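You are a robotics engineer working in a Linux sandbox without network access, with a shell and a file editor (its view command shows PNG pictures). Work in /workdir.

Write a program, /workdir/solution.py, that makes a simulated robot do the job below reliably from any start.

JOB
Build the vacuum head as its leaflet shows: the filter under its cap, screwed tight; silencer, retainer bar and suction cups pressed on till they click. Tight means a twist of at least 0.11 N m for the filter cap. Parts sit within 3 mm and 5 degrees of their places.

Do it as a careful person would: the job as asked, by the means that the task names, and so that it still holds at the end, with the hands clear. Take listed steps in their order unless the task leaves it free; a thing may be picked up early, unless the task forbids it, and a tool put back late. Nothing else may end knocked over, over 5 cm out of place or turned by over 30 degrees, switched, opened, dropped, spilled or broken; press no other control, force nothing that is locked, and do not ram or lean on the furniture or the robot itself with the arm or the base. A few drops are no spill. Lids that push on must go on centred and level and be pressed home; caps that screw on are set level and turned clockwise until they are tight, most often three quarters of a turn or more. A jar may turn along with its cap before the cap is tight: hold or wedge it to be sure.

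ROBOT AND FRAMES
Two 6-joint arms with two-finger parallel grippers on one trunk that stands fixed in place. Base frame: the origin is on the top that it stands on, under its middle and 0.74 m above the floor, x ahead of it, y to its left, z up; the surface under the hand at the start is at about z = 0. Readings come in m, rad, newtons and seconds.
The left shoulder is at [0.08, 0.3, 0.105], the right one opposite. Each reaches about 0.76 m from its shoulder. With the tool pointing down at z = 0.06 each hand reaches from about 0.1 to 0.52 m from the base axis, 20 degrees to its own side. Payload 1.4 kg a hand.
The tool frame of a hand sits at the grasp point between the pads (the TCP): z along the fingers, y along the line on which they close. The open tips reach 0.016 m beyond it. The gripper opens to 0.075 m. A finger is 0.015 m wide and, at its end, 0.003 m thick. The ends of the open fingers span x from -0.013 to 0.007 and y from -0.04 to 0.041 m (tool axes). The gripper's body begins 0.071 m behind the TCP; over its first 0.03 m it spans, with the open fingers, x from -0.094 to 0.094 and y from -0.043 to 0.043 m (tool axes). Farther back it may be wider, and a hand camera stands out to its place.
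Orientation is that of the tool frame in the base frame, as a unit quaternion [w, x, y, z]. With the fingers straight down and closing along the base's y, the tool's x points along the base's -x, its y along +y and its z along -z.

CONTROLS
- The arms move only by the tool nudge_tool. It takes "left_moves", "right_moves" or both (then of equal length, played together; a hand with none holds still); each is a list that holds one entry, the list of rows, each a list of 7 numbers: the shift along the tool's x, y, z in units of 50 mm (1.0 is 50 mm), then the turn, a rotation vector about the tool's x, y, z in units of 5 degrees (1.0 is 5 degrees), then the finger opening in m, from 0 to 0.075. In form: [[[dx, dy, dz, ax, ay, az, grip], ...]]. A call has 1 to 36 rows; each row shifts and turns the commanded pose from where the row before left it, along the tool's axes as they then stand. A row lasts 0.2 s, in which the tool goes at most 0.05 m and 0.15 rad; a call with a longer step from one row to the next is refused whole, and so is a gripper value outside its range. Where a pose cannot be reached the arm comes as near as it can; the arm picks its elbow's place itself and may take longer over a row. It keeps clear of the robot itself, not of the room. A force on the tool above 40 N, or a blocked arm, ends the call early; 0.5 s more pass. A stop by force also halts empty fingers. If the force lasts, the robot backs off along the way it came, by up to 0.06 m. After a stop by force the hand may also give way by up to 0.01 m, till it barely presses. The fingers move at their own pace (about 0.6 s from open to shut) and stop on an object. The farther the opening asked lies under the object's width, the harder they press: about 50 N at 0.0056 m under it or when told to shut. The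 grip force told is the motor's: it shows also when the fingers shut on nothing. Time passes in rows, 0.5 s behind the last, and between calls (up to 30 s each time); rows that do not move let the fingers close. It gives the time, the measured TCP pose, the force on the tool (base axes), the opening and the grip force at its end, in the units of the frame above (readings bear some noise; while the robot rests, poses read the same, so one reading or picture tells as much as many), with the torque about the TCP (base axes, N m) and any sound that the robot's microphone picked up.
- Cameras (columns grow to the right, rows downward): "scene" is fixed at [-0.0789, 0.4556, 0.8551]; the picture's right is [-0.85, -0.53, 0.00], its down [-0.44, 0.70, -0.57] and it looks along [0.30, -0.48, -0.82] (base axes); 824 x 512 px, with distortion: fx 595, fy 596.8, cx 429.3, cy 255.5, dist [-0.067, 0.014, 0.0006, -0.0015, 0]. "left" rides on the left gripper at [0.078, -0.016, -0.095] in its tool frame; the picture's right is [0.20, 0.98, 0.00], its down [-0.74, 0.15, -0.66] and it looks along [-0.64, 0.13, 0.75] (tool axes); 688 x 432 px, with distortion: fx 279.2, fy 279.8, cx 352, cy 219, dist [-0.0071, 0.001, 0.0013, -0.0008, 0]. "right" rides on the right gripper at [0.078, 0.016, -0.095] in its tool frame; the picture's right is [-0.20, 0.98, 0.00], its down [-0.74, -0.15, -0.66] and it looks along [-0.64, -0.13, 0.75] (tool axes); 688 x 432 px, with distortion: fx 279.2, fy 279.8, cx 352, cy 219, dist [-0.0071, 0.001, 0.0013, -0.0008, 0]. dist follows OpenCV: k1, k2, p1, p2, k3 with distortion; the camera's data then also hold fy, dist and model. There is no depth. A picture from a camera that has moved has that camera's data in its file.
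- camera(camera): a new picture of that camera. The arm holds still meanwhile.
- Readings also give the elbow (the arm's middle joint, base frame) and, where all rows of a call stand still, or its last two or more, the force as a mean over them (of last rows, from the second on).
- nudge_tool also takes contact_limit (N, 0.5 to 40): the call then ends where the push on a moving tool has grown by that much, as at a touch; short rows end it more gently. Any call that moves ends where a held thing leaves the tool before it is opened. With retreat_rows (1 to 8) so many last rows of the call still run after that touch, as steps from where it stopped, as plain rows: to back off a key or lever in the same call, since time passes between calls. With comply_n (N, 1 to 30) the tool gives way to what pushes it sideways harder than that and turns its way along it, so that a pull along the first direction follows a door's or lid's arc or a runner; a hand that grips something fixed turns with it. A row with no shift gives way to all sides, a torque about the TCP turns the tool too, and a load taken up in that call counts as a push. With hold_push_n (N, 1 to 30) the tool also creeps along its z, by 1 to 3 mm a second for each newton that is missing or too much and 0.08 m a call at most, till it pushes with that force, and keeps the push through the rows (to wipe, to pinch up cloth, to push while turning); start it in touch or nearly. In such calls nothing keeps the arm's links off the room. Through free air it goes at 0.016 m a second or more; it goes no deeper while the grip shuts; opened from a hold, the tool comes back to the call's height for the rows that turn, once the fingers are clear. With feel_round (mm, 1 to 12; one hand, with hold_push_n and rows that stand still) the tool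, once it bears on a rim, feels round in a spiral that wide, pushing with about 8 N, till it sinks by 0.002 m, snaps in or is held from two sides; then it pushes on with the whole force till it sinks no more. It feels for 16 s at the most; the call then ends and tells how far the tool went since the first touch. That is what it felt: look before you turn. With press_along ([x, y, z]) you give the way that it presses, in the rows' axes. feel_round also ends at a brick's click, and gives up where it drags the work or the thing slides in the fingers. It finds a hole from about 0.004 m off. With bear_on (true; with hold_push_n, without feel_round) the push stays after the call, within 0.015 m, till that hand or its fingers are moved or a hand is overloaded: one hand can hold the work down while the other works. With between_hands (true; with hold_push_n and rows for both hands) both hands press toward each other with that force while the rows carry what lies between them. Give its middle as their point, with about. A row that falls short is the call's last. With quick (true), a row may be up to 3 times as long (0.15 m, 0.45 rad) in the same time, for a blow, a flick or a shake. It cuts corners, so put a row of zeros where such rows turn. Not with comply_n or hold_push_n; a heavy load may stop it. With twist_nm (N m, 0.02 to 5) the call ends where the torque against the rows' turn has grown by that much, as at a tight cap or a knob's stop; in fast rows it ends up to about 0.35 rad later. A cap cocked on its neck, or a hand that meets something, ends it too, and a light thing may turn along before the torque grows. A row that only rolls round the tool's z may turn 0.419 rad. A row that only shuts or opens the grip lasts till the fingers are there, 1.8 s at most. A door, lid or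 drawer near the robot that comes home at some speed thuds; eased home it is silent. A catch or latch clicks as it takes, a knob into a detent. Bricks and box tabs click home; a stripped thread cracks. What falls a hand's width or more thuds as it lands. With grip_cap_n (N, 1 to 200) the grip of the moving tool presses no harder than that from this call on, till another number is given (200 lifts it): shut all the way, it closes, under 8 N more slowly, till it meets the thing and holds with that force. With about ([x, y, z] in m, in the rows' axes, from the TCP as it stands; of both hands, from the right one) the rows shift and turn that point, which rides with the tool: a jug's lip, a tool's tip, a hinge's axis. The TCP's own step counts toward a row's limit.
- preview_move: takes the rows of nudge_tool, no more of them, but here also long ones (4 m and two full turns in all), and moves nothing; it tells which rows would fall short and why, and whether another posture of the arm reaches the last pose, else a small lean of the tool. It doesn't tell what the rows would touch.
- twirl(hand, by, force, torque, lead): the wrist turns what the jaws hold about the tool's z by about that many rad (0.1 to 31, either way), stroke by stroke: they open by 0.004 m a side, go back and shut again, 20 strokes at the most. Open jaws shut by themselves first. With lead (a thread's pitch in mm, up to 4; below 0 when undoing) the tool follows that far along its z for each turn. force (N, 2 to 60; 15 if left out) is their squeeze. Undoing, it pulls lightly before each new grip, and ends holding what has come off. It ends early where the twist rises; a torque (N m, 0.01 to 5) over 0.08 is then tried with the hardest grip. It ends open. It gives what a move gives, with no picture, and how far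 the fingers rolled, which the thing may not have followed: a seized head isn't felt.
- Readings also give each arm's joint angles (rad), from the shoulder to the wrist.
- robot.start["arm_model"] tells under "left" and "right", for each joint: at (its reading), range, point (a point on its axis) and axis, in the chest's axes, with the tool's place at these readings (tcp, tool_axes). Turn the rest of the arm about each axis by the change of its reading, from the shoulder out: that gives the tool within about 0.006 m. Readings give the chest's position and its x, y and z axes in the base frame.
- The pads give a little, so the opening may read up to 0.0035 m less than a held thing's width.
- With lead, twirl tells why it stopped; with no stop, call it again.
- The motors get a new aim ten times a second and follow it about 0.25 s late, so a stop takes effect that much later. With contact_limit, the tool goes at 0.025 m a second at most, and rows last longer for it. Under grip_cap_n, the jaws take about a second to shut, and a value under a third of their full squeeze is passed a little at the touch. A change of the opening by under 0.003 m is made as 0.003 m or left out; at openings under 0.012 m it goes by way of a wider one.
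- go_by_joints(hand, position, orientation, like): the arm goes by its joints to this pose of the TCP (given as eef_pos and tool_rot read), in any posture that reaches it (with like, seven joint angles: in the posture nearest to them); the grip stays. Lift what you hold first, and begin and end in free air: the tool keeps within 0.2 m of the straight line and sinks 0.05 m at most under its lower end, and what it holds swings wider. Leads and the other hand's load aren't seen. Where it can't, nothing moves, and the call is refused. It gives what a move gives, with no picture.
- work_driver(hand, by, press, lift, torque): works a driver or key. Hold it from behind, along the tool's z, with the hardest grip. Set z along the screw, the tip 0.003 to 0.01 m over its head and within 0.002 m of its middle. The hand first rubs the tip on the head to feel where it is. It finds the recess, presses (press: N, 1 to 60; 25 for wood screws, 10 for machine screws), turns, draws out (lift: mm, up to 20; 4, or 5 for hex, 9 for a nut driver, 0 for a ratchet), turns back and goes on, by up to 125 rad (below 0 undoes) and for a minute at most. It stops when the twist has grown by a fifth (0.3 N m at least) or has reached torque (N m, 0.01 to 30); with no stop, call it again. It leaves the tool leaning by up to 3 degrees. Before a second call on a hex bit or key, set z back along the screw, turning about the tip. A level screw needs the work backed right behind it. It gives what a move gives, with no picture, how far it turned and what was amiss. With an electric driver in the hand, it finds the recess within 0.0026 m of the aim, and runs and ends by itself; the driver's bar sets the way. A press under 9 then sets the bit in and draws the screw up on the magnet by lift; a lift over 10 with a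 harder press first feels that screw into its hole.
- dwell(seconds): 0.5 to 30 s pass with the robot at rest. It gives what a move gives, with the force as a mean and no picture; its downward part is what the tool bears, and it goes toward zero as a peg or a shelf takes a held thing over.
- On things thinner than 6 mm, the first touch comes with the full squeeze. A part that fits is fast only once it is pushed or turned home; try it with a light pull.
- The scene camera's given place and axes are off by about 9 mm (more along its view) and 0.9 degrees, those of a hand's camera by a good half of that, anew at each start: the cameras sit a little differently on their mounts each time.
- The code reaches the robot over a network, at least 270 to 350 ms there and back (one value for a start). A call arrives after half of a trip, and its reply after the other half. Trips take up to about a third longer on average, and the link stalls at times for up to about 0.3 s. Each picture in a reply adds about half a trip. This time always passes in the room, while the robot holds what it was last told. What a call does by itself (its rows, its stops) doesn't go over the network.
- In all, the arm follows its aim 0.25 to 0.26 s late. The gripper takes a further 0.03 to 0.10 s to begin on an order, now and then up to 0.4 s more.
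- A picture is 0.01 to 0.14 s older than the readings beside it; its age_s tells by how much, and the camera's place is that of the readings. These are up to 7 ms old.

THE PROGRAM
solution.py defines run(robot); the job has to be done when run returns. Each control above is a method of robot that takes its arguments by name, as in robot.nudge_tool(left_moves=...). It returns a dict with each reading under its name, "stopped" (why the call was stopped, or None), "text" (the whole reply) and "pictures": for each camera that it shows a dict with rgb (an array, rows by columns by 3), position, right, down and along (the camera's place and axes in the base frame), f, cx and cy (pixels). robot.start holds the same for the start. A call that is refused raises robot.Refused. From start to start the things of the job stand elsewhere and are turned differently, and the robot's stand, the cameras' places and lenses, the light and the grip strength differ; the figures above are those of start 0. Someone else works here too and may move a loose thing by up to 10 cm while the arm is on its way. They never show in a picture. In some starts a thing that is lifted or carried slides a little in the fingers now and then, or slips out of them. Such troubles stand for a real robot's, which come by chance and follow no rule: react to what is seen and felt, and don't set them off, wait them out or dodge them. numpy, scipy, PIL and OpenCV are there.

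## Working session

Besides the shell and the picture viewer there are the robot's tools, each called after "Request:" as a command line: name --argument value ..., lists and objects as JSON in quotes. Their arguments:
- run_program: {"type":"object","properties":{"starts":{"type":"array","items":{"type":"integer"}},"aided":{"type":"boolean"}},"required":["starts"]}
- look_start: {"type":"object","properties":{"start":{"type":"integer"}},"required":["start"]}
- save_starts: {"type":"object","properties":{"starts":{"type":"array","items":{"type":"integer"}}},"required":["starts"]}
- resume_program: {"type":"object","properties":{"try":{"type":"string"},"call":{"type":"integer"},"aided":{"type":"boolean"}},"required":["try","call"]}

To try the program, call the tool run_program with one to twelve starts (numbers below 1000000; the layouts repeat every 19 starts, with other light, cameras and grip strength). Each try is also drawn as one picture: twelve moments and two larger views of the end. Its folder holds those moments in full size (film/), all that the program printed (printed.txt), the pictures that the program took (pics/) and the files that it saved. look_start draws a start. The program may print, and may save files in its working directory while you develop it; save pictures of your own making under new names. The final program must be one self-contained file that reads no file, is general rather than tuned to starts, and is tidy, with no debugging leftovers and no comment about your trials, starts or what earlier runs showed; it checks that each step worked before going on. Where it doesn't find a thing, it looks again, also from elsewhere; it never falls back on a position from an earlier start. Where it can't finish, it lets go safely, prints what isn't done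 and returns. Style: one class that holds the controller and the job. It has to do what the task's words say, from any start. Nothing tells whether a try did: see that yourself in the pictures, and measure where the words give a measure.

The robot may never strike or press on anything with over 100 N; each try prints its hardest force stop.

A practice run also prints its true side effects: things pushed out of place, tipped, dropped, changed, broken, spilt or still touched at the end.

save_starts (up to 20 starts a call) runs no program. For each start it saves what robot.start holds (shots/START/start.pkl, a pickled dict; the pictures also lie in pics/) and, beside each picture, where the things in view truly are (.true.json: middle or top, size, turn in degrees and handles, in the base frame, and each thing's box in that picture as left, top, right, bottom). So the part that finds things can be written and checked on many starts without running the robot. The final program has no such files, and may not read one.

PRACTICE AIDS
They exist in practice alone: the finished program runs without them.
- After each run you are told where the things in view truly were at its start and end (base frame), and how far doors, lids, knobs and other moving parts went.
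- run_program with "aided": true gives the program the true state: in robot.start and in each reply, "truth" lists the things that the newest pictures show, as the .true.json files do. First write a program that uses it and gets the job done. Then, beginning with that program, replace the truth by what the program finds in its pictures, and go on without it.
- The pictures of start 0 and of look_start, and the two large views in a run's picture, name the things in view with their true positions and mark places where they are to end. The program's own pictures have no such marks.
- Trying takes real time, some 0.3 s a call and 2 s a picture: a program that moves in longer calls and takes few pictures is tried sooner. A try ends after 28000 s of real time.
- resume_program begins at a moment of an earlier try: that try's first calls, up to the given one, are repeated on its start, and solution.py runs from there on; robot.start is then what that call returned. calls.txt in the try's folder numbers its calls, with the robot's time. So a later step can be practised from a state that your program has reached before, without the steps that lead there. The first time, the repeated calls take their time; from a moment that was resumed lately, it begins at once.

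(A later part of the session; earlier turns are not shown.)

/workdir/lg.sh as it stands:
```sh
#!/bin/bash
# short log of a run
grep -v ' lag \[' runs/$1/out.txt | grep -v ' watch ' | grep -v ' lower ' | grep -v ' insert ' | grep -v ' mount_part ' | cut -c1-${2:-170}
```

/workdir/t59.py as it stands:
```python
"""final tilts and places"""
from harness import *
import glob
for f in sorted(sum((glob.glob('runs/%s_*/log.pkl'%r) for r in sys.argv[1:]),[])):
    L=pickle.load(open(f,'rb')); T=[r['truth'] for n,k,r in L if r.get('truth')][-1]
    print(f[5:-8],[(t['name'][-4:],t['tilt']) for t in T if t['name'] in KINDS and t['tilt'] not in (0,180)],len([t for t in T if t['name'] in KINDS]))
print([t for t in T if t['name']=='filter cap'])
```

Request:
run_program --starts '[265,247,248,250,252,254,256,258,260,262]' --aided true

```text
start 265: the program ran to its end; ended at 2159 s after 1261 calls; force stops 0; side effects: none; picture: runs/039_start265/film.png
truly, at the start (base frame, m): vacuum head body middle [0.172, 0.01, 0.039], turned -173.0 degrees; cup stem middle [0.276, 0.306, 0.027], turned -84.0 degrees; cup stem middle [0.192, 0.164, 0.035], turned -145.0 degrees; cup stem middle [0.143, 0.111, 0.008], turned 177.0 degrees; air filter middle [0.202, -0.097, 0.009], turned 0.0 degrees; retainer bar middle [0.225, 0.26, 0.02], turned -90.0 degrees; suction cup middle [0.223, -0.246, 0.02], turned 115.0 degrees; suction cup middle [0.236, -0.335, 0.012], turned -77.0 degrees; suction cup middle [0.122, -0.111, 0.012], turned -139.0 degrees; suction cup middle [0.177, -0.268, 0.02], turned -80.0 degrees; filter cap middle [0.411, -0.195, 0.017], turned -2.0 degrees; silencer middle [0.203, -0.197, 0.018], turned -162.0 degrees; box leaflet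 middle [0.521, -0.412, 0.133], turned -90.0 degrees; backup pack leaflet middle [0.521, 0.452, 0.133], turned -90.0 degrees; stem board middle [0.19, 0.26, 0.013], turned -90.0 degrees; teal t-shirt middle [0.265, -0.481, 0.011], its own corners (two of the hem, then the upper outer ends) [[0.385, -0.457, 0.013], [0.383, -0.522, 0.009], [0.297, -0.551, 0.009], [0.298, -0.408, 0.011]], the middle of its top edge [0.39, -0.478, 0.008], 28% lying open
truly, at the end (base frame, m): vacuum head body middle [0.172, 0.011, 0.039], turned -173.0 degrees; cup stem middle [0.155, 0.04, 0.076], turned 142.0 degrees; cup stem middle [0.21, 0.047, 0.076], turned -149.0 degrees; cup stem middle [0.127, 0.036, 0.076], turned -98.0 degrees; cup stem middle [0.182, 0.043, 0.076], turned -64.0 degrees; retainer bar middle [0.168, 0.041, 0.075], turned -173.0 degrees; suction cup middle [0.21, 0.047, 0.107], turned 78.0 degrees; suction cup middle [0.127, 0.036, 0.107], turned 112.0 degrees; suction cup middle [0.182, 0.043, 0.107], turned -55.0 degrees; suction cup middle [0.155, 0.04, 0.107], turned -150.0 degrees; filter cap middle [0.212, -0.016, 0.086], turned 6.0 degrees; silencer middle [0.136, -0.025, 0.077], turned -69.0 degrees; teal t-shirt middle [0.265, -0.481, 0.011], its own corners (two of the hem, then the upper outer ends) [[0.385, -0.457, 0.013], [0.383, -0.522, 0.009], [0.297, -0.551, 0.009], [0.298, -0.408, 0.011]], the middle of its top edge [0.39, -0.478, 0.008], 28% lying open; yellow t-shirt middle [0.215, 0.519, 0.011], its own corners (two of the hem, then the upper outer ends) [[0.335, 0.543, 0.013], [0.333, 0.478, 0.009], [0.247, 0.449, 0.009], [0.248, 0.592, 0.011]], the middle of its top edge [0.34, 0.522, 0.008], 27% lying open; stem board middle [0.19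, 0.26, 0.013], turned -90.0 degrees; cup board middle [0.19, -0.22, 0.01], turned -90.0 degrees
filter cap: the fingers did not get hold of it
stem: it has shifted in the fingers
stem: it has shifted in the fingers
stem: it has shifted in the fingers
stem: the way is blocked
suction cup: it has slid in the fingers
suction cup: it has shifted in the fingers
suction cup: the way is blocked
The vacuum head is built.

start 247: the program ran to its end; ended at 1478 s after 831 calls; force stops 0; side effects: none; picture: runs/039_start247/film.png
truly, at the start (base frame, m): vacuum head body middle [0.314, 0.008, 0.039], turned -6.0 degrees; cup stem middle [0.156, 0.168, 0.027], turned -162.0 degrees; cup stem middle [0.264, 0.373, 0.027], turned -146.0 degrees; cup stem middle [0.33, 0.185, 0.027], turned 172.0 degrees; cup stem middle [0.209, 0.141, 0.027], turned 53.0 degrees; air filter middle [0.166, -0.107, 0.017], turned 59.0 degrees; retainer bar middle [0.275, 0.26, 0.02], turned -90.0 degrees; suction cup middle [0.246, -0.334, 0.012], turned 97.0 degrees; suction cup middle [0.293, -0.102, 0.012], turned -73.0 degrees; suction cup middle [0.221, -0.22, 0.02], turned -141.0 degrees; suction cup middle [0.274, -0.203, 0.02], turned 91.0 degrees; filter cap middle [0.321, -0.252, 0.022], turned -3.0 degrees; silencer middle [0.354, -0.19, 0.01], turned -161.0 degrees; stem board middle [0.24, 0.26, 0.013], turned -90.0 degrees; box leaflet middle [0.571, -0.412, 0.133], turned -90.0 degrees; cup board middle [0.24, -0.22, 0.01], turned -90.0 degrees
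truly, at the end (base frame, m): vacuum head body middle [0.314, 0.008, 0.039], turned -6.0 degrees; cup stem middle [0.325, -0.024, 0.076], turned -168.0 degrees; cup stem middle [0.353, -0.027, 0.076], turned -50.0 degrees; cup stem middle [0.27, -0.019, 0.076], turned -9.0 degrees; cup stem middle [0.297, -0.021, 0.076], turned -178.0 degrees; retainer bar middle [0.311, -0.023, 0.075], turned -6.0 degrees; suction cup middle [0.325, -0.024, 0.107], turned 20.0 degrees; suction cup middle [0.353, -0.027, 0.107], turned -34.0 degrees; suction cup middle [0.297, -0.021, 0.107], turned 171.0 degrees; suction cup middle [0.27, -0.019, 0.107], turned 42.0 degrees; filter cap middle [0.282, 0.042, 0.086], turned -58.0 degrees; silencer middle [0.357, 0.034, 0.077], turned 34.0 degrees; yellow t-shirt middle [0.265, 0.519, 0.011], its own corners (two of the hem, then the upper outer ends) [[0.385, 0.543, 0.013], [0.383, 0.478, 0.009], [0.297, 0.449, 0.009], [0.298, 0.592, 0.011]], the middle of its top edge [0.39, 0.522, 0.008], 27% lying open; teal t-shirt middle [0.315, -0.481, 0.011], its own corners (two of the hem, then the upper outer ends) [[0.435, -0.457, 0.013], [0.433, -0.522, 0.009], [0.347, -0.551, 0.009], [0.348, -0.408, 0.011]], the middle of its top edge [0.44, -0.478, 0.008], 28% lying open; stem board middle [0.24, 0.26, 0.013], turned -90.0 degrees; cup board middle [0.24, -0.22, 0.01], turned -90.0 degrees
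stem: it slipped out of the fingers
The vacuum head is built.

start 248: the program ran to its end; ended at 1377 s after 728 calls; force stops 0; side effects: none; picture: runs/039_start248/film.png
truly, at the start (base frame, m): vacuum head body middle [0.33, 0.077, 0.039], turned 88.0 degrees; cup stem middle [0.291, 0.451, 0.008], turned -12.0 degrees; cup stem middle [0.411, 0.381, 0.008], turned 68.0 degrees; cup stem middle [0.376, 0.229, 0.027], turned -148.0 degrees; cup stem middle [0.284, 0.26, 0.035], turned -145.0 degrees; retainer bar middle [0.325, 0.31, 0.02], turned -90.0 degrees; suction cup middle [0.298, -0.187, 0.02], turned -32.0 degrees; suction cup middle [0.382, -0.26, 0.012], turned -137.0 degrees; suction cup middle [0.276, -0.287, 0.012], turned -37.0 degrees; filter cap middle [0.351, -0.124, 0.025], turned -163.0 degrees; silencer middle [0.304, -0.028, 0.01], turned 45.0 degrees; stem board middle [0.29, 0.31, 0.013], turned -90.0 degrees; teal t-shirt middle [0.365, -0.431, 0.011], its own corners (two of the hem, then the upper outer ends) [[0.485, -0.407, 0.013], [0.483, -0.472, 0.009], [0.397, -0.501, 0.009], [0.398, -0.358, 0.011]], the middle of its top edge [0.49, -0.428, 0.008], 28% lying open; cup board middle [0.287, -0.169, 0.01], turned -90.0 degrees; box leaflet middle [0.621, -0.362, 0.133], turned -90.0 degrees; backup pack leaflet middle [0.621, 0.502, 0.133], turned -90.0 degrees
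truly, at the end (base frame, m): vacuum head body middle [0.33, 0.077, 0.039], turned 88.0 degrees; cup stem middle [0.363, 0.118, 0.076], turned 109.0 degrees; cup stem middle [0.362, 0.09, 0.076], turned -135.0 degrees; cup stem middle [0.359, 0.034, 0.076], turned 105.0 degrees; cup stem middle [0.361, 0.062, 0.076], turned -89.0 degrees; retainer bar middle [0.361, 0.076, 0.075], turned -92.0 degrees; suction cup middle [0.359, 0.034, 0.107], turned 15.0 degrees; suction cup middle [0.362, 0.09, 0.107], turned 11.0 degrees; suction cup middle [0.361, 0.062, 0.107], turned -92.0 degrees; suction cup middle [0.363, 0.118, 0.107], turned -70.0 degrees; filter cap middle [0.298, 0.042, 0.086], turned -153.0 degrees; silencer middle [0.301, 0.118, 0.077], turned -33.0 degrees; stem board middle [0.29, 0.31, 0.013], turned -90.0 degrees; teal t-shirt middle [0.365, -0.431, 0.011], its own corners (two of the hem, then the upper outer ends) [[0.485, -0.407, 0.013], [0.483, -0.472, 0.009], [0.397, -0.501, 0.009], [0.398, -0.358, 0.011]], the middle of its top edge [0.49, -0.428, 0.008], 28% lying open; yellow t-shirt middle [0.315, 0.569, 0.011], its own corners (two of the hem, then the upper outer ends) [[0.435, 0.593, 0.013], [0.433, 0.528, 0.009], [0.347, 0.499, 0.009], [0.348, 0.642, 0.011]], the middle of its top edge [0.44, 0.572, 0.008], 27% lying open; cup board middle [0.287, -0.169, 0.01], turned -90.0 degrees
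stem: it has slid in the fingers
stem: it has slid in the fingers
The vacuum head is built.

start 250: the program ran to its end; ended at 2605 s after 1503 calls; force stops 1, the hardest at 40 N; side effects: none; picture: runs/039_start250/film.png
truly, at the start (base frame, m): vacuum head body middle [0.263, 0.135, 0.039], turned 173.0 degrees; cup stem middle [0.328, 0.248, 0.027], turned 167.0 degrees; cup stem middle [0.309, 0.476, 0.027], turned 147.0 degrees; cup stem middle [0.337, 0.327, 0.008], turned 115.0 degrees; cup stem middle [0.242, 0.264, 0.035], turned -29.0 degrees; air filter middle [0.209, -0.156, 0.025], turned -80.0 degrees; retainer bar middle [0.25, 0.355, 0.02], turned -89.0 degrees; suction cup middle [0.271, -0.032, 0.02], turned 28.0 degrees; suction cup middle [0.271, -0.098, 0.02], turned -3.0 degrees; suction cup middle [0.301, -0.142, 0.02], turned 125.0 degrees; suction cup middle [0.149, -0.027, 0.012], turned -75.0 degrees; filter cap middle [0.354, -0.198, 0.017], turned 26.0 degrees; silencer middle [0.346, -0.086, 0.01], turned 20.0 degrees; teal t-shirt middle [0.315, -0.381, 0.011], its own corners (two of the hem, then the upper outer ends) [[0.435, -0.357, 0.013], [0.433, -0.422, 0.009], [0.347, -0.451, 0.009], [0.348, -0.308, 0.011]], the middle of its top edge [0.44, -0.378, 0.008], 28% lying open; box leaflet middle [0.571, -0.312, 0.133], turned -90.0 degrees; stem board middle [0.215, 0.355, 0.013], turned -89.0 degrees
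truly, at the end (base frame, m): vacuum head body middle [0.262, 0.138, 0.039], turned 171.0 degrees; cup stem middle [0.281, 0.167, 0.076], turned -21.0 degrees; cup stem middle [0.253, 0.17, 0.076], turned -162.0 degrees; cup stem middle [0.226, 0.175, 0.076], turned -143.0 degrees; cup stem middle [0.308, 0.162, 0.076], turned -20.0 degrees; retainer bar middle [0.267, 0.168, 0.075], turned 171.0 degrees; suction cup middle [0.281, 0.167, 0.107], turned 97.0 degrees; suction cup middle [0.309, 0.163, 0.107], turned 4.0 degrees; suction cup middle [0.253, 0.17, 0.107], turned -94.0 degrees; suction cup middle [0.089, 0.043, 0.01], turned 29.0 degrees; filter cap middle [0.293, 0.102, 0.086], turned 52.0 degrees; silencer middle [0.218, 0.113, 0.077], turned -174.0 degrees; stem board middle [0.215, 0.355, 0.013], turned -89.0 degrees; teal t-shirt middle [0.315, -0.381, 0.011], its own corners (two of the hem, then the upper outer ends) [[0.435, -0.357, 0.013], [0.433, -0.422, 0.009], [0.347, -0.451, 0.009], [0.348, -0.308, 0.011]], the middle of its top edge [0.44, -0.378, 0.008], 28% lying open; yellow t-shirt middle [0.265, 0.619, 0.011], its own corners (two of the hem, then the upper outer ends) [[0.385, 0.643, 0.013], [0.383, 0.578, 0.009], [0.297, 0.549, 0.009], [0.298, 0.692, 0.011]], the middle of its top edge [0.39, 0.622, 0.008], 27% lying open; cup board middle [0.24, -0.12, 0.01], turned -90.0 degrees
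silencer: the way is blocked
silencer: it has slid in the fingers
silencer: it has shifted in the fingers
stem: it has shifted in the fingers
stem: the other hand did not get hold of it
stem: it has slid in the fingers
suction cup: it is no longer there
suction cup: no hand can get at it
suction cup: no hand can get at it
suction cup: no hand can get at it
suction cup: no hand can get at it

start 252: the program ran to its end; ended at 1867 s after 1088 calls; force stops 0; side effects: none; picture: runs/039_start252/film.png
truly, at the start (base frame, m): vacuum head body middle [0.314, 0.12, 0.039], turned -84.0 degrees; cup stem middle [0.329, 0.478, 0.027], turned 21.0 degrees; cup stem middle [0.216, 0.241, 0.027], turned 99.0 degrees; cup stem middle [0.326, 0.24, 0.027], turned 88.0 degrees; cup stem middle [0.323, 0.389, 0.025], turned 91.0 degrees; air filter middle [0.28, -0.031, 0.025], turned -116.0 degrees; retainer bar middle [0.345, 0.364, 0.02], turned -99.0 degrees; suction cup middle [0.337, -0.002, 0.012], turned -58.0 degrees; suction cup middle [0.207, -0.006, 0.012], turned 44.0 degrees; suction cup middle [0.38, -0.049, 0.012], turned 168.0 degrees; suction cup middle [0.279, -0.147, 0.02], turned 1.0 degrees; filter cap middle [0.353, -0.253, 0.016], turned -66.0 degrees; silencer middle [0.279, -0.275, 0.01], turned 84.0 degrees; teal t-shirt middle [0.365, -0.381, 0.011], its own corners (two of the hem, then the upper outer ends) [[0.485, -0.357, 0.013], [0.483, -0.422, 0.009], [0.397, -0.451, 0.009], [0.398, -0.308, 0.011]], the middle of its top edge [0.49, -0.378, 0.008], 28% lying open; stem board middle [0.309, 0.368, 0.013], turned -97.0 degrees; box leaflet middle [0.621, -0.312, 0.133], turned -90.0 degrees
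truly, at the end (base frame, m): vacuum head body middle [0.314, 0.12, 0.039], turned -84.0 degrees; cup stem middle [0.285, 0.103, 0.076], turned -35.0 degrees; cup stem middle [0.279, 0.158, 0.076], turned 79.0 degrees; cup stem middle [0.282, 0.13, 0.076], turned 6.0 degrees; cup stem middle [0.288, 0.075, 0.076], turned 21.0 degrees; retainer bar middle [0.283, 0.116, 0.075], turned 96.0 degrees; suction cup middle [0.288, 0.075, 0.107], turned -36.0 degrees; suction cup middle [0.279, 0.158, 0.107], turned -10.0 degrees; suction cup middle [0.282, 0.13, 0.107], turned 88.0 degrees; suction cup middle [0.285, 0.103, 0.107], turned -36.0 degrees; filter cap middle [0.341, 0.159, 0.086], turned 80.0 degrees; silencer middle [0.349, 0.083, 0.077], turned 67.0 degrees; stem board middle [0.309, 0.368, 0.013], turned -97.0 degrees; teal t-shirt middle [0.365, -0.38, 0.011], its own corners (two of the hem, then the upper outer ends) [[0.485, -0.357, 0.013], [0.483, -0.422, 0.009], [0.397, -0.451, 0.009], [0.398, -0.308, 0.011]], the middle of its top edge [0.49, -0.378, 0.008], 28% lying open; yellow t-shirt middle [0.315, 0.619, 0.011], its own corners (two of the hem, then the upper outer ends) [[0.435, 0.643, 0.013], [0.433, 0.578, 0.009], [0.347, 0.549, 0.009], [0.348, 0.692, 0.011]], the middle of its top edge [0.44, 0.622, 0.008], 27% lying open; cup board middle [0.29, -0.12, 0.01], turned -90.0 degrees
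stem: it does not go into its place
stem: it does not go into its place
suction cup: it is no longer there
The vacuum head is built.

start 254: the program ran to its end; ended at 1457 s after 847 calls; force stops 0; side effects: none; picture: runs/039_start254/film.png
truly, at the start (base frame, m): vacuum head body middle [0.266, -0.074, 0.039], turned -96.0 degrees; cup stem middle [0.365, 0.104, 0.027], turned 26.0 degrees; cup stem middle [0.21, 0.056, 0.027], turned -76.0 degrees; cup stem middle [0.258, 0.272, 0.027], turned 112.0 degrees; cup stem middle [0.28, 0.173, 0.035], turned -50.0 degrees; air filter middle [0.256, -0.201, 0.017], turned 20.0 degrees; retainer bar middle [0.314, 0.167, 0.02], turned -86.0 degrees; suction cup middle [0.302, -0.199, 0.012], turned -56.0 degrees; suction cup middle [0.372, -0.41, 0.012], turned -94.0 degrees; suction cup middle [0.314, -0.328, 0.02], turned 8.0 degrees; suction cup middle [0.257, -0.28, 0.02], turned -39.0 degrees; filter cap middle [0.395, -0.331, 0.021], turned 10.0 degrees; silencer middle [0.347, -0.262, 0.018], turned -176.0 degrees; cup board middle [0.29, -0.32, 0.01], turned -90.0 degrees; yellow t-shirt middle [0.315, 0.419, 0.011], its own corners (two of the hem, then the upper outer ends) [[0.435, 0.443, 0.013], [0.433, 0.378, 0.009], [0.347, 0.349, 0.009], [0.348, 0.492, 0.011]], the middle of its top edge [0.44, 0.422, 0.008], 27% lying open; stem board middle [0.279, 0.165, 0.013], turned -86.0 degrees
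truly, at the end (base frame, m): vacuum head body middle [0.266, -0.074, 0.039], turned -96.0 degrees; cup stem middle [0.237, -0.057, 0.076], turned -71.0 degrees; cup stem middle [0.24, -0.029, 0.076], turned -171.0 degrees; cup stem middle [0.231, -0.112, 0.076], turned 96.0 degrees; cup stem middle [0.234, -0.085, 0.076], turned -39.0 degrees; retainer bar middle [0.236, -0.071, 0.075], turned -96.0 degrees; suction cup middle [0.231, -0.112, 0.107], turned -80.0 degrees; suction cup middle [0.234, -0.085, 0.107], turned -12.0 degrees; suction cup middle [0.24, -0.029, 0.107], turned 62.0 degrees; suction cup middle [0.237, -0.057, 0.107], turned 99.0 degrees; filter cap middle [0.301, -0.042, 0.086], turned -105.0 degrees; silencer middle [0.293, -0.117, 0.077], turned -8.0 degrees; yellow t-shirt middle [0.315, 0.419, 0.011], its own corners (two of the hem, then the upper outer ends) [[0.435, 0.443, 0.013], [0.433, 0.378, 0.009], [0.347, 0.349, 0.009], [0.348, 0.492, 0.011]], the middle of its top edge [0.44, 0.422, 0.008], 27% lying open; cup board middle [0.29, -0.32, 0.01], turned -90.0 degrees; teal t-shirt middle [0.365, -0.581, 0.011], its own corners (two of the hem, then the upper outer ends) [[0.485, -0.557, 0.013], [0.483, -0.622, 0.009], [0.397, -0.651, 0.009], [0.398, -0.508, 0.011]], the middle of its top edge [0.49, -0.578, 0.008], 28% lying open; stem board middle [0.279, 0.165, 0.013], turned -86.0 degrees
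suction cup: the fingers did not get hold of it
The vacuum head is built.

start 256: the program ran to its end; ended at 1478 s after 833 calls; force stops 0; side effects: none; picture: runs/039_start256/film.png
truly, at the start (base frame, m): vacuum head body middle [0.353, 0.009, 0.039], turned 172.0 degrees; cup stem middle [0.354, 0.282, 0.027], turned -141.0 degrees; cup stem middle [0.303, 0.376, 0.027], turned -2.0 degrees; cup stem middle [0.357, 0.236, 0.027], turned -68.0 degrees; cup stem middle [0.335, 0.353, 0.035], turned 25.0 degrees; air filter middle [0.371, -0.107, 0.017], turned 161.0 degrees; retainer bar middle [0.314, 0.254, 0.02], turned -88.0 degrees; suction cup middle [0.293, -0.192, 0.02], turned 113.0 degrees; suction cup middle [0.31, -0.094, 0.01], turned -111.0 degrees; suction cup middle [0.259, -0.341, 0.012], turned 77.0 degrees; suction cup middle [0.403, -0.151, 0.012], turned 119.0 degrees; filter cap middle [0.387, -0.25, 0.016], turned -80.0 degrees; silencer middle [0.339, -0.336, 0.01], turned -95.0 degrees; stem board middle [0.279, 0.252, 0.013], turned -88.0 degrees; cup board middle [0.29, -0.22, 0.01], turned -90.0 degrees; teal t-shirt middle [0.365, -0.481, 0.011], its own corners (two of the hem, then the upper outer ends) [[0.485, -0.457, 0.013], [0.483, -0.522, 0.009], [0.397, -0.551, 0.009], [0.398, -0.408, 0.011]], the middle of its top edge [0.49, -0.478, 0.008], 28% lying open
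truly, at the end (base frame, m): vacuum head body middle [0.353, 0.009, 0.039], turned 172.0 degrees; cup stem middle [0.317, 0.045, 0.076], turned -166.0 degrees; cup stem middle [0.372, 0.038, 0.076], turned -130.0 degrees; cup stem middle [0.399, 0.034, 0.076], turned -121.0 degrees; cup stem middle [0.344, 0.042, 0.076], turned -136.0 degrees; retainer bar middle [0.358, 0.04, 0.075], turned -8.0 degrees; suction cup middle [0.399, 0.034, 0.107], turned 75.0 degrees; suction cup middle [0.344, 0.042, 0.107], turned -19.0 degrees; suction cup middle [0.372, 0.038, 0.107], turned 11.0 degrees; suction cup middle [0.317, 0.045, 0.107], turned -42.0 degrees; filter cap middle [0.385, -0.027, 0.086], turned -97.0 degrees; silencer middle [0.309, -0.016, 0.077], turned 156.0 degrees; yellow t-shirt middle [0.315, 0.519, 0.011], its own corners (two of the hem, then the upper outer ends) [[0.435, 0.543, 0.013], [0.433, 0.478, 0.009], [0.347, 0.449, 0.009], [0.348, 0.592, 0.011]], the middle of its top edge [0.44, 0.522, 0.008], 27% lying open; teal t-shirt middle [0.365, -0.481, 0.011], its own corners (two of the hem, then the upper outer ends) [[0.485, -0.457, 0.013], [0.483, -0.522, 0.009], [0.397, -0.551, 0.009], [0.398, -0.408, 0.011]], the middle of its top edge [0.49, -0.478, 0.008], 28% lying open; stem board middle [0.279, 0.252, 0.013], turned -88.0 degrees; cup board middle [0.29, -0.22, 0.01], turned -90.0 degrees
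silencer: it has shifted in the fingers
The vacuum head is built.

start 258: the program ran to its end; ended at 1531 s after 823 calls; force stops 0; side effects: none; picture: runs/039_start258/film.png
truly, at the start (base frame, m): vacuum head body middle [0.369, 0.054, 0.039], turned 14.0 degrees; cup stem middle [0.305, 0.336, 0.026], turned -104.0 degrees; cup stem middle [0.358, 0.206, 0.027], turned 84.0 degrees; cup stem middle [0.261, 0.288, 0.037], turned 85.0 degrees; cup stem middle [0.318, 0.214, 0.035], turned 117.0 degrees; air filter middle [0.255, -0.205, 0.025], turned -26.0 degrees; retainer bar middle [0.327, 0.305, 0.02], turned -97.0 degrees; suction cup middle [0.373, -0.215, 0.012], turned 150.0 degrees; suction cup middle [0.38, -0.079, 0.012], turned 15.0 degrees; suction cup middle [0.442, -0.291, 0.012], turned 82.0 degrees; suction cup middle [0.262, -0.242, 0.02], turned 90.0 degrees; filter cap middle [0.322, -0.17, 0.029], turned 90.0 degrees; silencer middle [0.343, -0.317, 0.01], turned 121.0 degrees; stem board middle [0.291, 0.309, 0.013], turned -95.0 degrees; teal t-shirt middle [0.365, -0.431, 0.011], its own corners (two of the hem, then the upper outer ends) [[0.485, -0.407, 0.013], [0.483, -0.472, 0.009], [0.397, -0.501, 0.009], [0.398, -0.358, 0.011]], the middle of its top edge [0.49, -0.428, 0.008], 28% lying open; cup board middle [0.29, -0.17, 0.01], turned -90.0 degrees
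truly, at the end (base frame, m): vacuum head body middle [0.369, 0.054, 0.039], turned 14.0 degrees; cup stem middle [0.417, 0.033, 0.076], turned -150.0 degrees; cup stem middle [0.39, 0.027, 0.076], turned -36.0 degrees; cup stem middle [0.335, 0.014, 0.076], turned -170.0 degrees; cup stem middle [0.362, 0.02, 0.076], turned 133.0 degrees; retainer bar middle [0.376, 0.023, 0.075], turned 14.0 degrees; suction cup middle [0.362, 0.02, 0.107], turned 165.0 degrees; suction cup middle [0.417, 0.033, 0.107], turned 87.0 degrees; suction cup middle [0.39, 0.027, 0.107], turned 172.0 degrees; suction cup middle [0.335, 0.014, 0.107], turned 165.0 degrees; filter cap middle [0.326, 0.075, 0.086], turned 124.0 degrees; silencer middle [0.4, 0.093, 0.077], turned -121.0 degrees; stem board middle [0.291, 0.309, 0.013], turned -95.0 degrees; teal t-shirt middle [0.365, -0.431, 0.011], its own corners (two of the hem, then the upper outer ends) [[0.485, -0.407, 0.013], [0.483, -0.472, 0.009], [0.397, -0.501, 0.009], [0.398, -0.358, 0.011]], the middle of its top edge [0.49, -0.428, 0.008], 28% lying open; yellow t-shirt middle [0.315, 0.569, 0.011], its own corners (two of the hem, then the upper outer ends) [[0.435, 0.593, 0.013], [0.433, 0.528, 0.009], [0.347, 0.499, 0.009], [0.348, 0.642, 0.011]], the middle of its top edge [0.44, 0.572, 0.008], 27% lying open; cup board middle [0.29, -0.17, 0.01], turned -90.0 degrees
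stem: it slipped out of the fingers
stem: the fingers did not get hold of it
The vacuum head is built.

start 260: the program ran to its end; ended at 1607 s after 921 calls; force stops 0; side effects: none; picture: runs/039_start260/film.png
truly, at the start (base frame, m): vacuum head body middle [0.205, -0.027, 0.039], turned 86.0 degrees; cup stem middle [0.182, 0.097, 0.027], turned 93.0 degrees; cup stem middle [0.324, 0.148, 0.027], turned -94.0 degrees; cup stem middle [0.293, 0.259, 0.027], turned -42.0 degrees; cup stem middle [0.27, 0.317, 0.035], turned 29.0 degrees; air filter middle [0.28, -0.291, 0.025], turned 74.0 degrees; retainer bar middle [0.244, 0.223, 0.02], turned -99.0 degrees; suction cup middle [0.206, -0.18, 0.02], turned 126.0 degrees; suction cup middle [0.328, -0.209, 0.012], turned 77.0 degrees; suction cup middle [0.307, -0.151, 0.012], turned 101.0 degrees; suction cup middle [0.239, -0.304, 0.02], turned -160.0 degrees; filter cap middle [0.149, -0.161, 0.017], turned 86.0 degrees; silencer middle [0.309, -0.385, 0.01], turned 30.0 degrees; backup pack leaflet middle [0.571, 0.402, 0.133], turned -90.0 degrees; cup board middle [0.24, -0.27, 0.01], turned -90.0 degrees; box leaflet middle [0.571, -0.462, 0.133], turned -90.0 degrees
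truly, at the end (base frame, m): vacuum head body middle [0.205, -0.027, 0.039], turned 86.0 degrees; cup stem middle [0.233, -0.071, 0.076], turned 45.0 degrees; cup stem middle [0.239, 0.012, 0.076], turned -69.0 degrees; cup stem middle [0.237, -0.015, 0.076], turned -45.0 degrees; cup stem middle [0.235, -0.043, 0.076], turned -6.0 degrees; retainer bar middle [0.236, -0.03, 0.075], turned -94.0 degrees; suction cup middle [0.233, -0.071, 0.107], turned 30.0 degrees; suction cup middle [0.235, -0.043, 0.107], turned 161.0 degrees; suction cup middle [0.239, 0.012, 0.107], turned 64.0 degrees; suction cup middle [0.237, -0.015, 0.107], turned -164.0 degrees; filter cap middle [0.171, -0.061, 0.086], turned 117.0 degrees; silencer middle [0.177, 0.015, 0.077], turned -34.0 degrees; yellow t-shirt middle [0.265, 0.469, 0.011], its own corners (two of the hem, then the upper outer ends) [[0.385, 0.493, 0.013], [0.383, 0.428, 0.009], [0.297, 0.399, 0.009], [0.298, 0.542, 0.011]], the middle of its top edge [0.39, 0.472, 0.008], 27% lying open; teal t-shirt middle [0.315, -0.531, 0.011], its own corners (two of the hem, then the upper outer ends) [[0.435, -0.507, 0.013], [0.433, -0.572, 0.009], [0.347, -0.601, 0.009], [0.348, -0.458, 0.011]], the middle of its top edge [0.44, -0.528, 0.008], 28% lying open; cup board middle [0.24, -0.27, 0.01], turned -90.0 degrees; stem board middle [0.21, 0.229, 0.013], turned -99.0 degrees
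filter cap: the way is blocked
silencer: it does not go into its place
The vacuum head is built.

start 262: the program ran to its end; ended at 1248 s after 672 calls; force stops 0; side effects: none; picture: runs/039_start262/film.png
truly, at the start (base frame, m): vacuum head body middle [0.206, 0.128, 0.039], turned 88.0 degrees; cup stem middle [0.293, 0.245, 0.027], turned -165.0 degrees; cup stem middle [0.303, 0.466, 0.027], turned -93.0 degrees; cup stem middle [0.221, 0.253, 0.027], turned 71.0 degrees; air filter middle [0.25, -0.065, 0.025], turned -163.0 degrees; retainer bar middle [0.275, 0.36, 0.02], turned -90.0 degrees; suction cup middle [0.127, -0.003, 0.012], turned -127.0 degrees; suction cup middle [0.246, -0.024, 0.02], turned 139.0 degrees; suction cup middle [0.304, 0.0, 0.012], turned 151.0 degrees; suction cup middle [0.332, -0.153, 0.012], turned -50.0 degrees; filter cap middle [0.236, -0.146, 0.025], turned -177.0 degrees; silencer middle [0.272, -0.184, 0.032], turned 90.0 degrees; teal t-shirt middle [0.315, -0.381, 0.011], its own corners (two of the hem, then the upper outer ends) [[0.435, -0.357, 0.013], [0.433, -0.422, 0.009], [0.347, -0.451, 0.009], [0.348, -0.308, 0.011]], the middle of its top edge [0.44, -0.378, 0.008], 28% lying open; box leaflet middle [0.571, -0.312, 0.133], turned -90.0 degrees; stem board middle [0.24, 0.36, 0.013], turned -90.0 degrees; vacuum head leaflet middle [0.571, 0.12, 0.133], turned -90.0 degrees
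truly, at the end (base frame, m): vacuum head body middle [0.206, 0.128, 0.039], turned 88.0 degrees; cup stem middle [0.237, 0.113, 0.076], turned -16.0 degrees; cup stem middle [0.235, 0.085, 0.076], turned 74.0 degrees; cup stem middle [0.238, 0.141, 0.076], turned -169.0 degrees; cup stem middle [0.239, 0.169, 0.076], turned 41.0 degrees; retainer bar middle [0.237, 0.127, 0.075], turned -92.0 degrees; suction cup middle [0.239, 0.169, 0.107], turned 33.0 degrees; suction cup middle [0.235, 0.085, 0.107], turned 108.0 degrees; suction cup middle [0.237, 0.113, 0.107], turned -29.0 degrees; suction cup middle [0.238, 0.141, 0.107], turned -155.0 degrees; filter cap middle [0.174, 0.093, 0.086], turned -35.0 degrees; silencer middle [0.177, 0.169, 0.077], turned -33.0 degrees; stem board middle [0.24, 0.36, 0.013], turned -90.0 degrees; teal t-shirt middle [0.315, -0.381, 0.011], its own corners (two of the hem, then the upper outer ends) [[0.435, -0.357, 0.013], [0.433, -0.422, 0.009], [0.347, -0.451, 0.009], [0.348, -0.308, 0.011]], the middle of its top edge [0.44, -0.378, 0.008], 28% lying open; yellow t-shirt middle [0.265, 0.619, 0.011], its own corners (two of the hem, then the upper outer ends) [[0.385, 0.643, 0.013], [0.383, 0.578, 0.009], [0.297, 0.549, 0.009], [0.298, 0.692, 0.011]], the middle of its top edge [0.39, 0.622, 0.008], 27% lying open; cup board middle [0.24, -0.12, 0.01], turned -90.0 degrees
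The vacuum head is built.
```

```bash
cd /workdir && python3 t59.py 039 | head -10; bash lg.sh 039_start250 190 | sed -n '/step 2 /,$p' | grep -v "^ *lined\|seat offset" | cut -c1-170 | head -150
```

```text
039_start247 [] 12
039_start248 [] 11
039_start250 [(' cup', 1), (' cup', 89)] 12
039_start252 [(' cup', 1), (' cup', 1)] 12
039_start254 [] 12
039_start256 [(' cup', 2)] 11
039_start258 [] 12
039_start260 [(' cup', 1)] 12
039_start262 [(' cup', 1), (' cup', 2)] 12
039_start265 [(' cup', 2)] 12
=== step 2 silencer call 300
  #300 t583 cpu65 pick silencer left T[ 2  8 39] 0.0194 0.0120
    take left True w 18.5 of 19.4 N 30.1 err [ 0.8 -0.4  0.4] tilt 29 h 20 q1.00/64
    #310 no travel left T[203 108 116]
    #310 no travel left T[203 108 116]
    SETBACK the way is blocked
  SETBACK the way is blocked
  #310 t608 cpu70 hand_over silencer silencer
    held 2 [False, False] d [ 1.2  0.6 12. ] ang 24.3 q0.74/107 at [-106.1  245.7  128.5] true [-110.4  234.3  132. ] tilt 140
    SETBACK it has slid in the fingers
  SETBACK it has slid in the fingers
    held 2 [True, True] d [ 1.1 -0.  -0.5] ang 1.4 q0.25/127 at [ 39.4  31.4 102. ] true [ 35.6  21.5 109. ] tilt 26
    held 2 [True, True] d [ -3.8  -0.3 -11.1] ang 27.9 q0.75/81 at [36.7 22.1 99.2] true [35.6 21.5 99. ] tilt 27
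    SETBACK it has shifted in the fingers
  SETBACK it has shifted in the fingers
#329 t657 cpu79 set_down silencer
  #336 t681 cpu80 survey
    #406 t782 cpu82 find_body L22
    map 2 2 bar cup cup cup cup tem tem tem tem cer
  #406 t782 cpu103 pick silencer left T[ 0 -7 33] 0.0194 0.0120
    take left True w 18.2 of 19.4 N 33.1 err [-0.   1.1 -0.2] tilt 45 h 18 q1.00/63
    held 2 [True, True] d [-2.1  0.1  3.3] ang 0.5 q0.76/105 at [39.8 30.8 94.4] true [39.5 31.  94. ] tilt 1
      -> 0.0034
    #439 t867 cpu109 push silencer
    #453 anchor left True q0.64/96 [ 1.2 -1.4 -3.3]
      -> 0.0038
    #467 t901 cpu110 push silencer
    #479 anchor left True q0.61/92 [ 1.4 -2.2 -3. ]
    held 2 [True, True] d [-1.2  0.5  1.6] ang 0.6 q0.72/85 at [40.7 30.2 80.4] true [39.6 30.1 83. ] tilt 3
    held 2 [True, True] d [ 2.  -0.4 -2.3] ang 1.5 q0.25/130 at [40.5 31.6 94.9] true [39.4 32.  94. ] tilt 2
      -> 0.0077
      -> 0.0040
    #523 t969 cpu113 push silencer
    held 2 [True, True] d [-1.4  0.3  1.6] ang 1.6 q0.22/131 at [39.5 30.  87.3] true [38.6 29.9 89. ] tilt 2
    held 2 [True, True] d [ 1.6 -0.3 -1.9] ang 1.6 q0.71/110 at [41.5 32.  95.7] true [41.4 32.3 95. ] tilt 3
      -> 0.0089
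      -> 0.0092
      -> 0.0042
    #584 t1045 cpu118 push silencer
    #598 anchor left True q0.82/80 [ 1.4 -2.5 -3.3]
    held 2 [True, True] d [-1.2  0.5  1.7] ang 0.7 q0.71/85 at [40.9 29.4 80.5] true [39.6 30.1 83. ] tilt 4
    held 2 [True, True] d [ 1.2 -0.4 -1.6] ang 0.8 q0.72/106 at [38.9 29.8 92. ] true [38.6 29.9 92. ] tilt 3
      -> 0.0095
      -> 0.0039
    #620 t1088 cpu120 push silencer
    #634 anchor left True q0.62/96 [ 1.3 -1.9 -2.1]
    held 2 [True, True] d [-1.3  0.2  1.4] ang 1.2 q0.19/131 at [40.  29.6 87.3] true [39.6 30.1 89. ] tilt 3
    held 2 [True, True] d [ 1.6 -0.3 -1.9] ang 1.4 q0.20/131 at [41.1 30.2 95.4] true [40.6 30.2 95. ] tilt 3
      -> 0.0029
    #650 t1125 cpu123 push silencer
      #663 !! ['heard: snap'] None
  #665 !! [] stopped in row 1 (left hand): the force on the tool passed its limit at 40 N (the readings are from after the stop); the commanded pose is now the measured o
  #668 anchor left True q0.83/96 [ 1.4 -3.   1.3]
=== step 3 stem call 668
  #668 t1144 cpu127 pick stem left T[-1  1 39] 0.0120 0.0120
    take left True w 10.9 of 12.0 N 33.8 err [0.4 1.2 0.5] tilt 1 h 47 q0.84/64
    #685 anchor right True q0.75/127 [ 2.6  0.5 -1.7]
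      -> -0.0005
=== step 4 stem call 705
  #705 t1208 cpu132 pick stem left T[-1 -1 39] 0.0120 0.0120
    take left True w 10.9 of 12.0 N 29.2 err [-0.4  0.8  0.1] tilt 3 h 39 q1.00/63
    held 2 [True, True] d [ 2.4 -0.2 -1.1] ang 1.9 q0.87/92 at [-16.1 -31.  104.6] true [-15.4 -30.8 104. ] tilt 2
      -> 0.0145
      -> -0.0013
=== step 5 stem call 765
  #765 t1303 cpu140 pick stem left T[-1 -1 39] 0.0120 0.0120
    take left True w 10.9 of 12.0 N 29.4 err [ 0.1 -0.2 -0.5] tilt 3 h 39 q1.00/62
      #778 no travel right T[ 10 192 165]
    held 2 [True, True] d [ 2.2  0.  -1.5] ang 2.4 q0.78/89 at [ 12.2 -30.9 105.1] true [ 12.8 -29.4 104. ] tilt 3
      -> 0.0169
    held 2 [True, True] d [-0.8  0.3  1.3] ang 0.8 q0.71/82 at [ 14.4 -30.5  96. ] true [ 14.7 -29.1  94. ] tilt 2
      -> 0.0156
    held 2 [True, True] d [ 1.1 -0.5 -2.1] ang 2.1 q0.70/87 at [ 14.8 -32.6  95.7] true [ 14.7 -29.1  92. ] tilt 1
    held 2 [True, True] d [-1.1 -0.   0. ] ang 2.3 q0.73/56 at [ 14.1 -28.4  95.7] true [ 13.3 -26.2  92. ] tilt 4
    held 2 [True, True] d [1.5 0.2 0.4] ang 4.0 q0.56/71 at [ 12.6 -30.7  95.7] true [ 12.4 -27.4  92. ] tilt 6
    held 2 [True, True] d [-0.7 -0.4 -1.4] ang 3.2 q0.58/67 at [ 14.8 -30.1  96.2] true [ 14.6 -28.1  91. ] tilt 10
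      -> 0.0190
    held 2 [True, True] d [ 2.6 -0.5 -3.2] ang 1.4 q0.71/72 at [ 15.  -31.8  99. ] true [ 14.6 -28.1  91. ] tilt 10
    SETBACK it has shifted in the fingers
  SETBACK it has shifted in the fingers
  #822 t1402 cpu155 hand_over stem stem
    held 2 [False, False] d [-0.4  0.1  0.4] ang 0.4 q0.86/63 at [-34.  244.4 164.2] true [-40.9 251.7 165. ] tilt 79
    take right False w 22.1 of 9.8 N 0.0 err [  1.2  -0.4 -37.6] tilt 68 h 165 q0.89/19
    SETBACK the other hand did not get hold of it
  SETBACK the other hand did not get hold of it
  #836 t1439 cpu160 hand_over stem stem
    held 2 [False, False] d [-4.1  0.4  4.9] ang 1.8 q0.73/85 at [-128.2  239.2  162.7] true [-139.   238.2  163. ] tilt 93
    SETBACK it has slid in the fingers
  SETBACK it has slid in the fingers
#845 t1461 cpu163 set_down stem
  #850 !! [] stopped in row 10 (left hand): the force on the tool changed by as much as was asked; the commanded pose now lies on the row's line, as far along as the tool
  #852 t1481 cpu163 survey
    #862 no travel left T[333  -9 170]
    #883 no travel left T[219 441 170]
    #883 no travel left T[219 441 155]
    #883 no travel left T[219 441 140]
    #916 no travel right T[ 219 -441  170]
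    #916 no travel right T[ 219 -441  155]
    #916 no travel right T[ 219 -441  140]
    #916 t1578 cpu165 find_body L20
    map 2 3 bar cup cup cup cup tem tem
  #916 t1578 cpu184 pick stem right T[ 2 -6 37] 0.0120 0.0120
    take right True w 10.9 of 12.0 N 29.0 err [ 0.6 -0.5 -1. ] tilt 29 h 37 q0.93/101
      -> -0.0004
=== step 6 stem call 945
  #945 t1646 cpu189 pick stem left T[  0 -10   2] 0.0098 0.0120
    take left True w 8.9 of 9.8 N 36.9 err [ 1.1  0.3 -0.7] tilt 6 h 20 q0.79/98
  #955 t1669 cpu190 hand_over stem stem
    held 2 [False, False] d [-3. -0. -1.] ang 0.9 q0.75/93 at [-59.6 244.7 122.4] true [-61.  244.5 122. ] tilt 45
    take right True w 10.9 of 12.0 N 29.0 err [-0.4  0.3 -0.7] tilt 72 h 128 q0.74/82
      -> -0.0006
=== step 7 retainer bar call 1002
  #1002 t1746 cpu197 pick retainer bar left T[-4  0 17] 0.0320 0.0120
    take left True w 31.4 of 32.0 N 44.3 err [-0.2 -0.8 -0.4] tilt 15 h 32 q1.00/136
      -> -0.0001
    #1046 t1826 cpu203 push retainer bar
      #1059 !! ['heard: snap'] None
=== step 8 suction cup call 1064
  #1064 t1845 cpu205 pick suction cup left T[ 2  0 23] 0.0208 0.0120
    SETBACK it is no longer there
  SETBACK it is no longer there
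  #1070 t1862 cpu207 survey
    #1101 no travel left T[231 433 165]
    #1101 no travel left T[231 433 150]
    #1101 no travel left T[231 433 135]
    #1137 t1962 cpu208 find_body L21
    map 2 2 cup cup cup cup
  #1137 t1962 cpu227 pick suction cup left T[ 1  4 23] 0.0208 0.0120
    take left True w 14.9 of 20.8 N 15.8 err [-0.2  1.3  0.9] tilt 15 h 31 q1.00/52
    held 2 [True, True] d [-1.   0.1 -0.8] ang 1.0 q0.09/82 at [-41.7 -29.3 143.5] true [-41.8 -29.9 143. ] tilt 0
      -> 0.0008
    #1172 t2039 cpu230 push suction cup
      #1183 !! ['heard: snap'] None
=== step 9 suction cup call 1188
  #1188 t2056 cpu231 pick suction cup left T[-1  4 23] 0.0208 0.0120
    take left True w 14.9 of 20.8 N 13.5 err [ 0.   1.9 -1. ] tilt 15 h 32 q0.96/50
    held 2 [True, True] d [-0.7  0.   1.8] ang 0.1 q0.73/52 at [-14.1 -31.2 142.8] true [-14.4 -30.6 142. ] tilt 0
      -> -0.0000
    #1223 t2115 cpu235 push suction cup
      #1228 !! ['heard: snap'] None
=== step 10 suction cup call 1233
  #1233 t2126 cpu236 pick suction cup left T[ 1  2 23] 0.0208 0.0120
    take left True w 14.5 of 20.8 N 14.1 err [-0.4 -1.6 -0.9] tilt 16 h 32 q0.97/39
    held 2 [True, True] d [ 2.6 -0.5  1.1] ang 0.1 q0.77/60 at [ 11.5 -32.5 142.9] true [ 11.1 -31.7 143. ] tilt 1
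      -> 0.0005
    #1262 t2183 cpu241 push suction cup
      #1271 !! ['heard: snap'] None
=== step 11 suction cup call 1276
  #1276 t2199 cpu241 make_room suction cup
    SETBACK no hand can get at it
```

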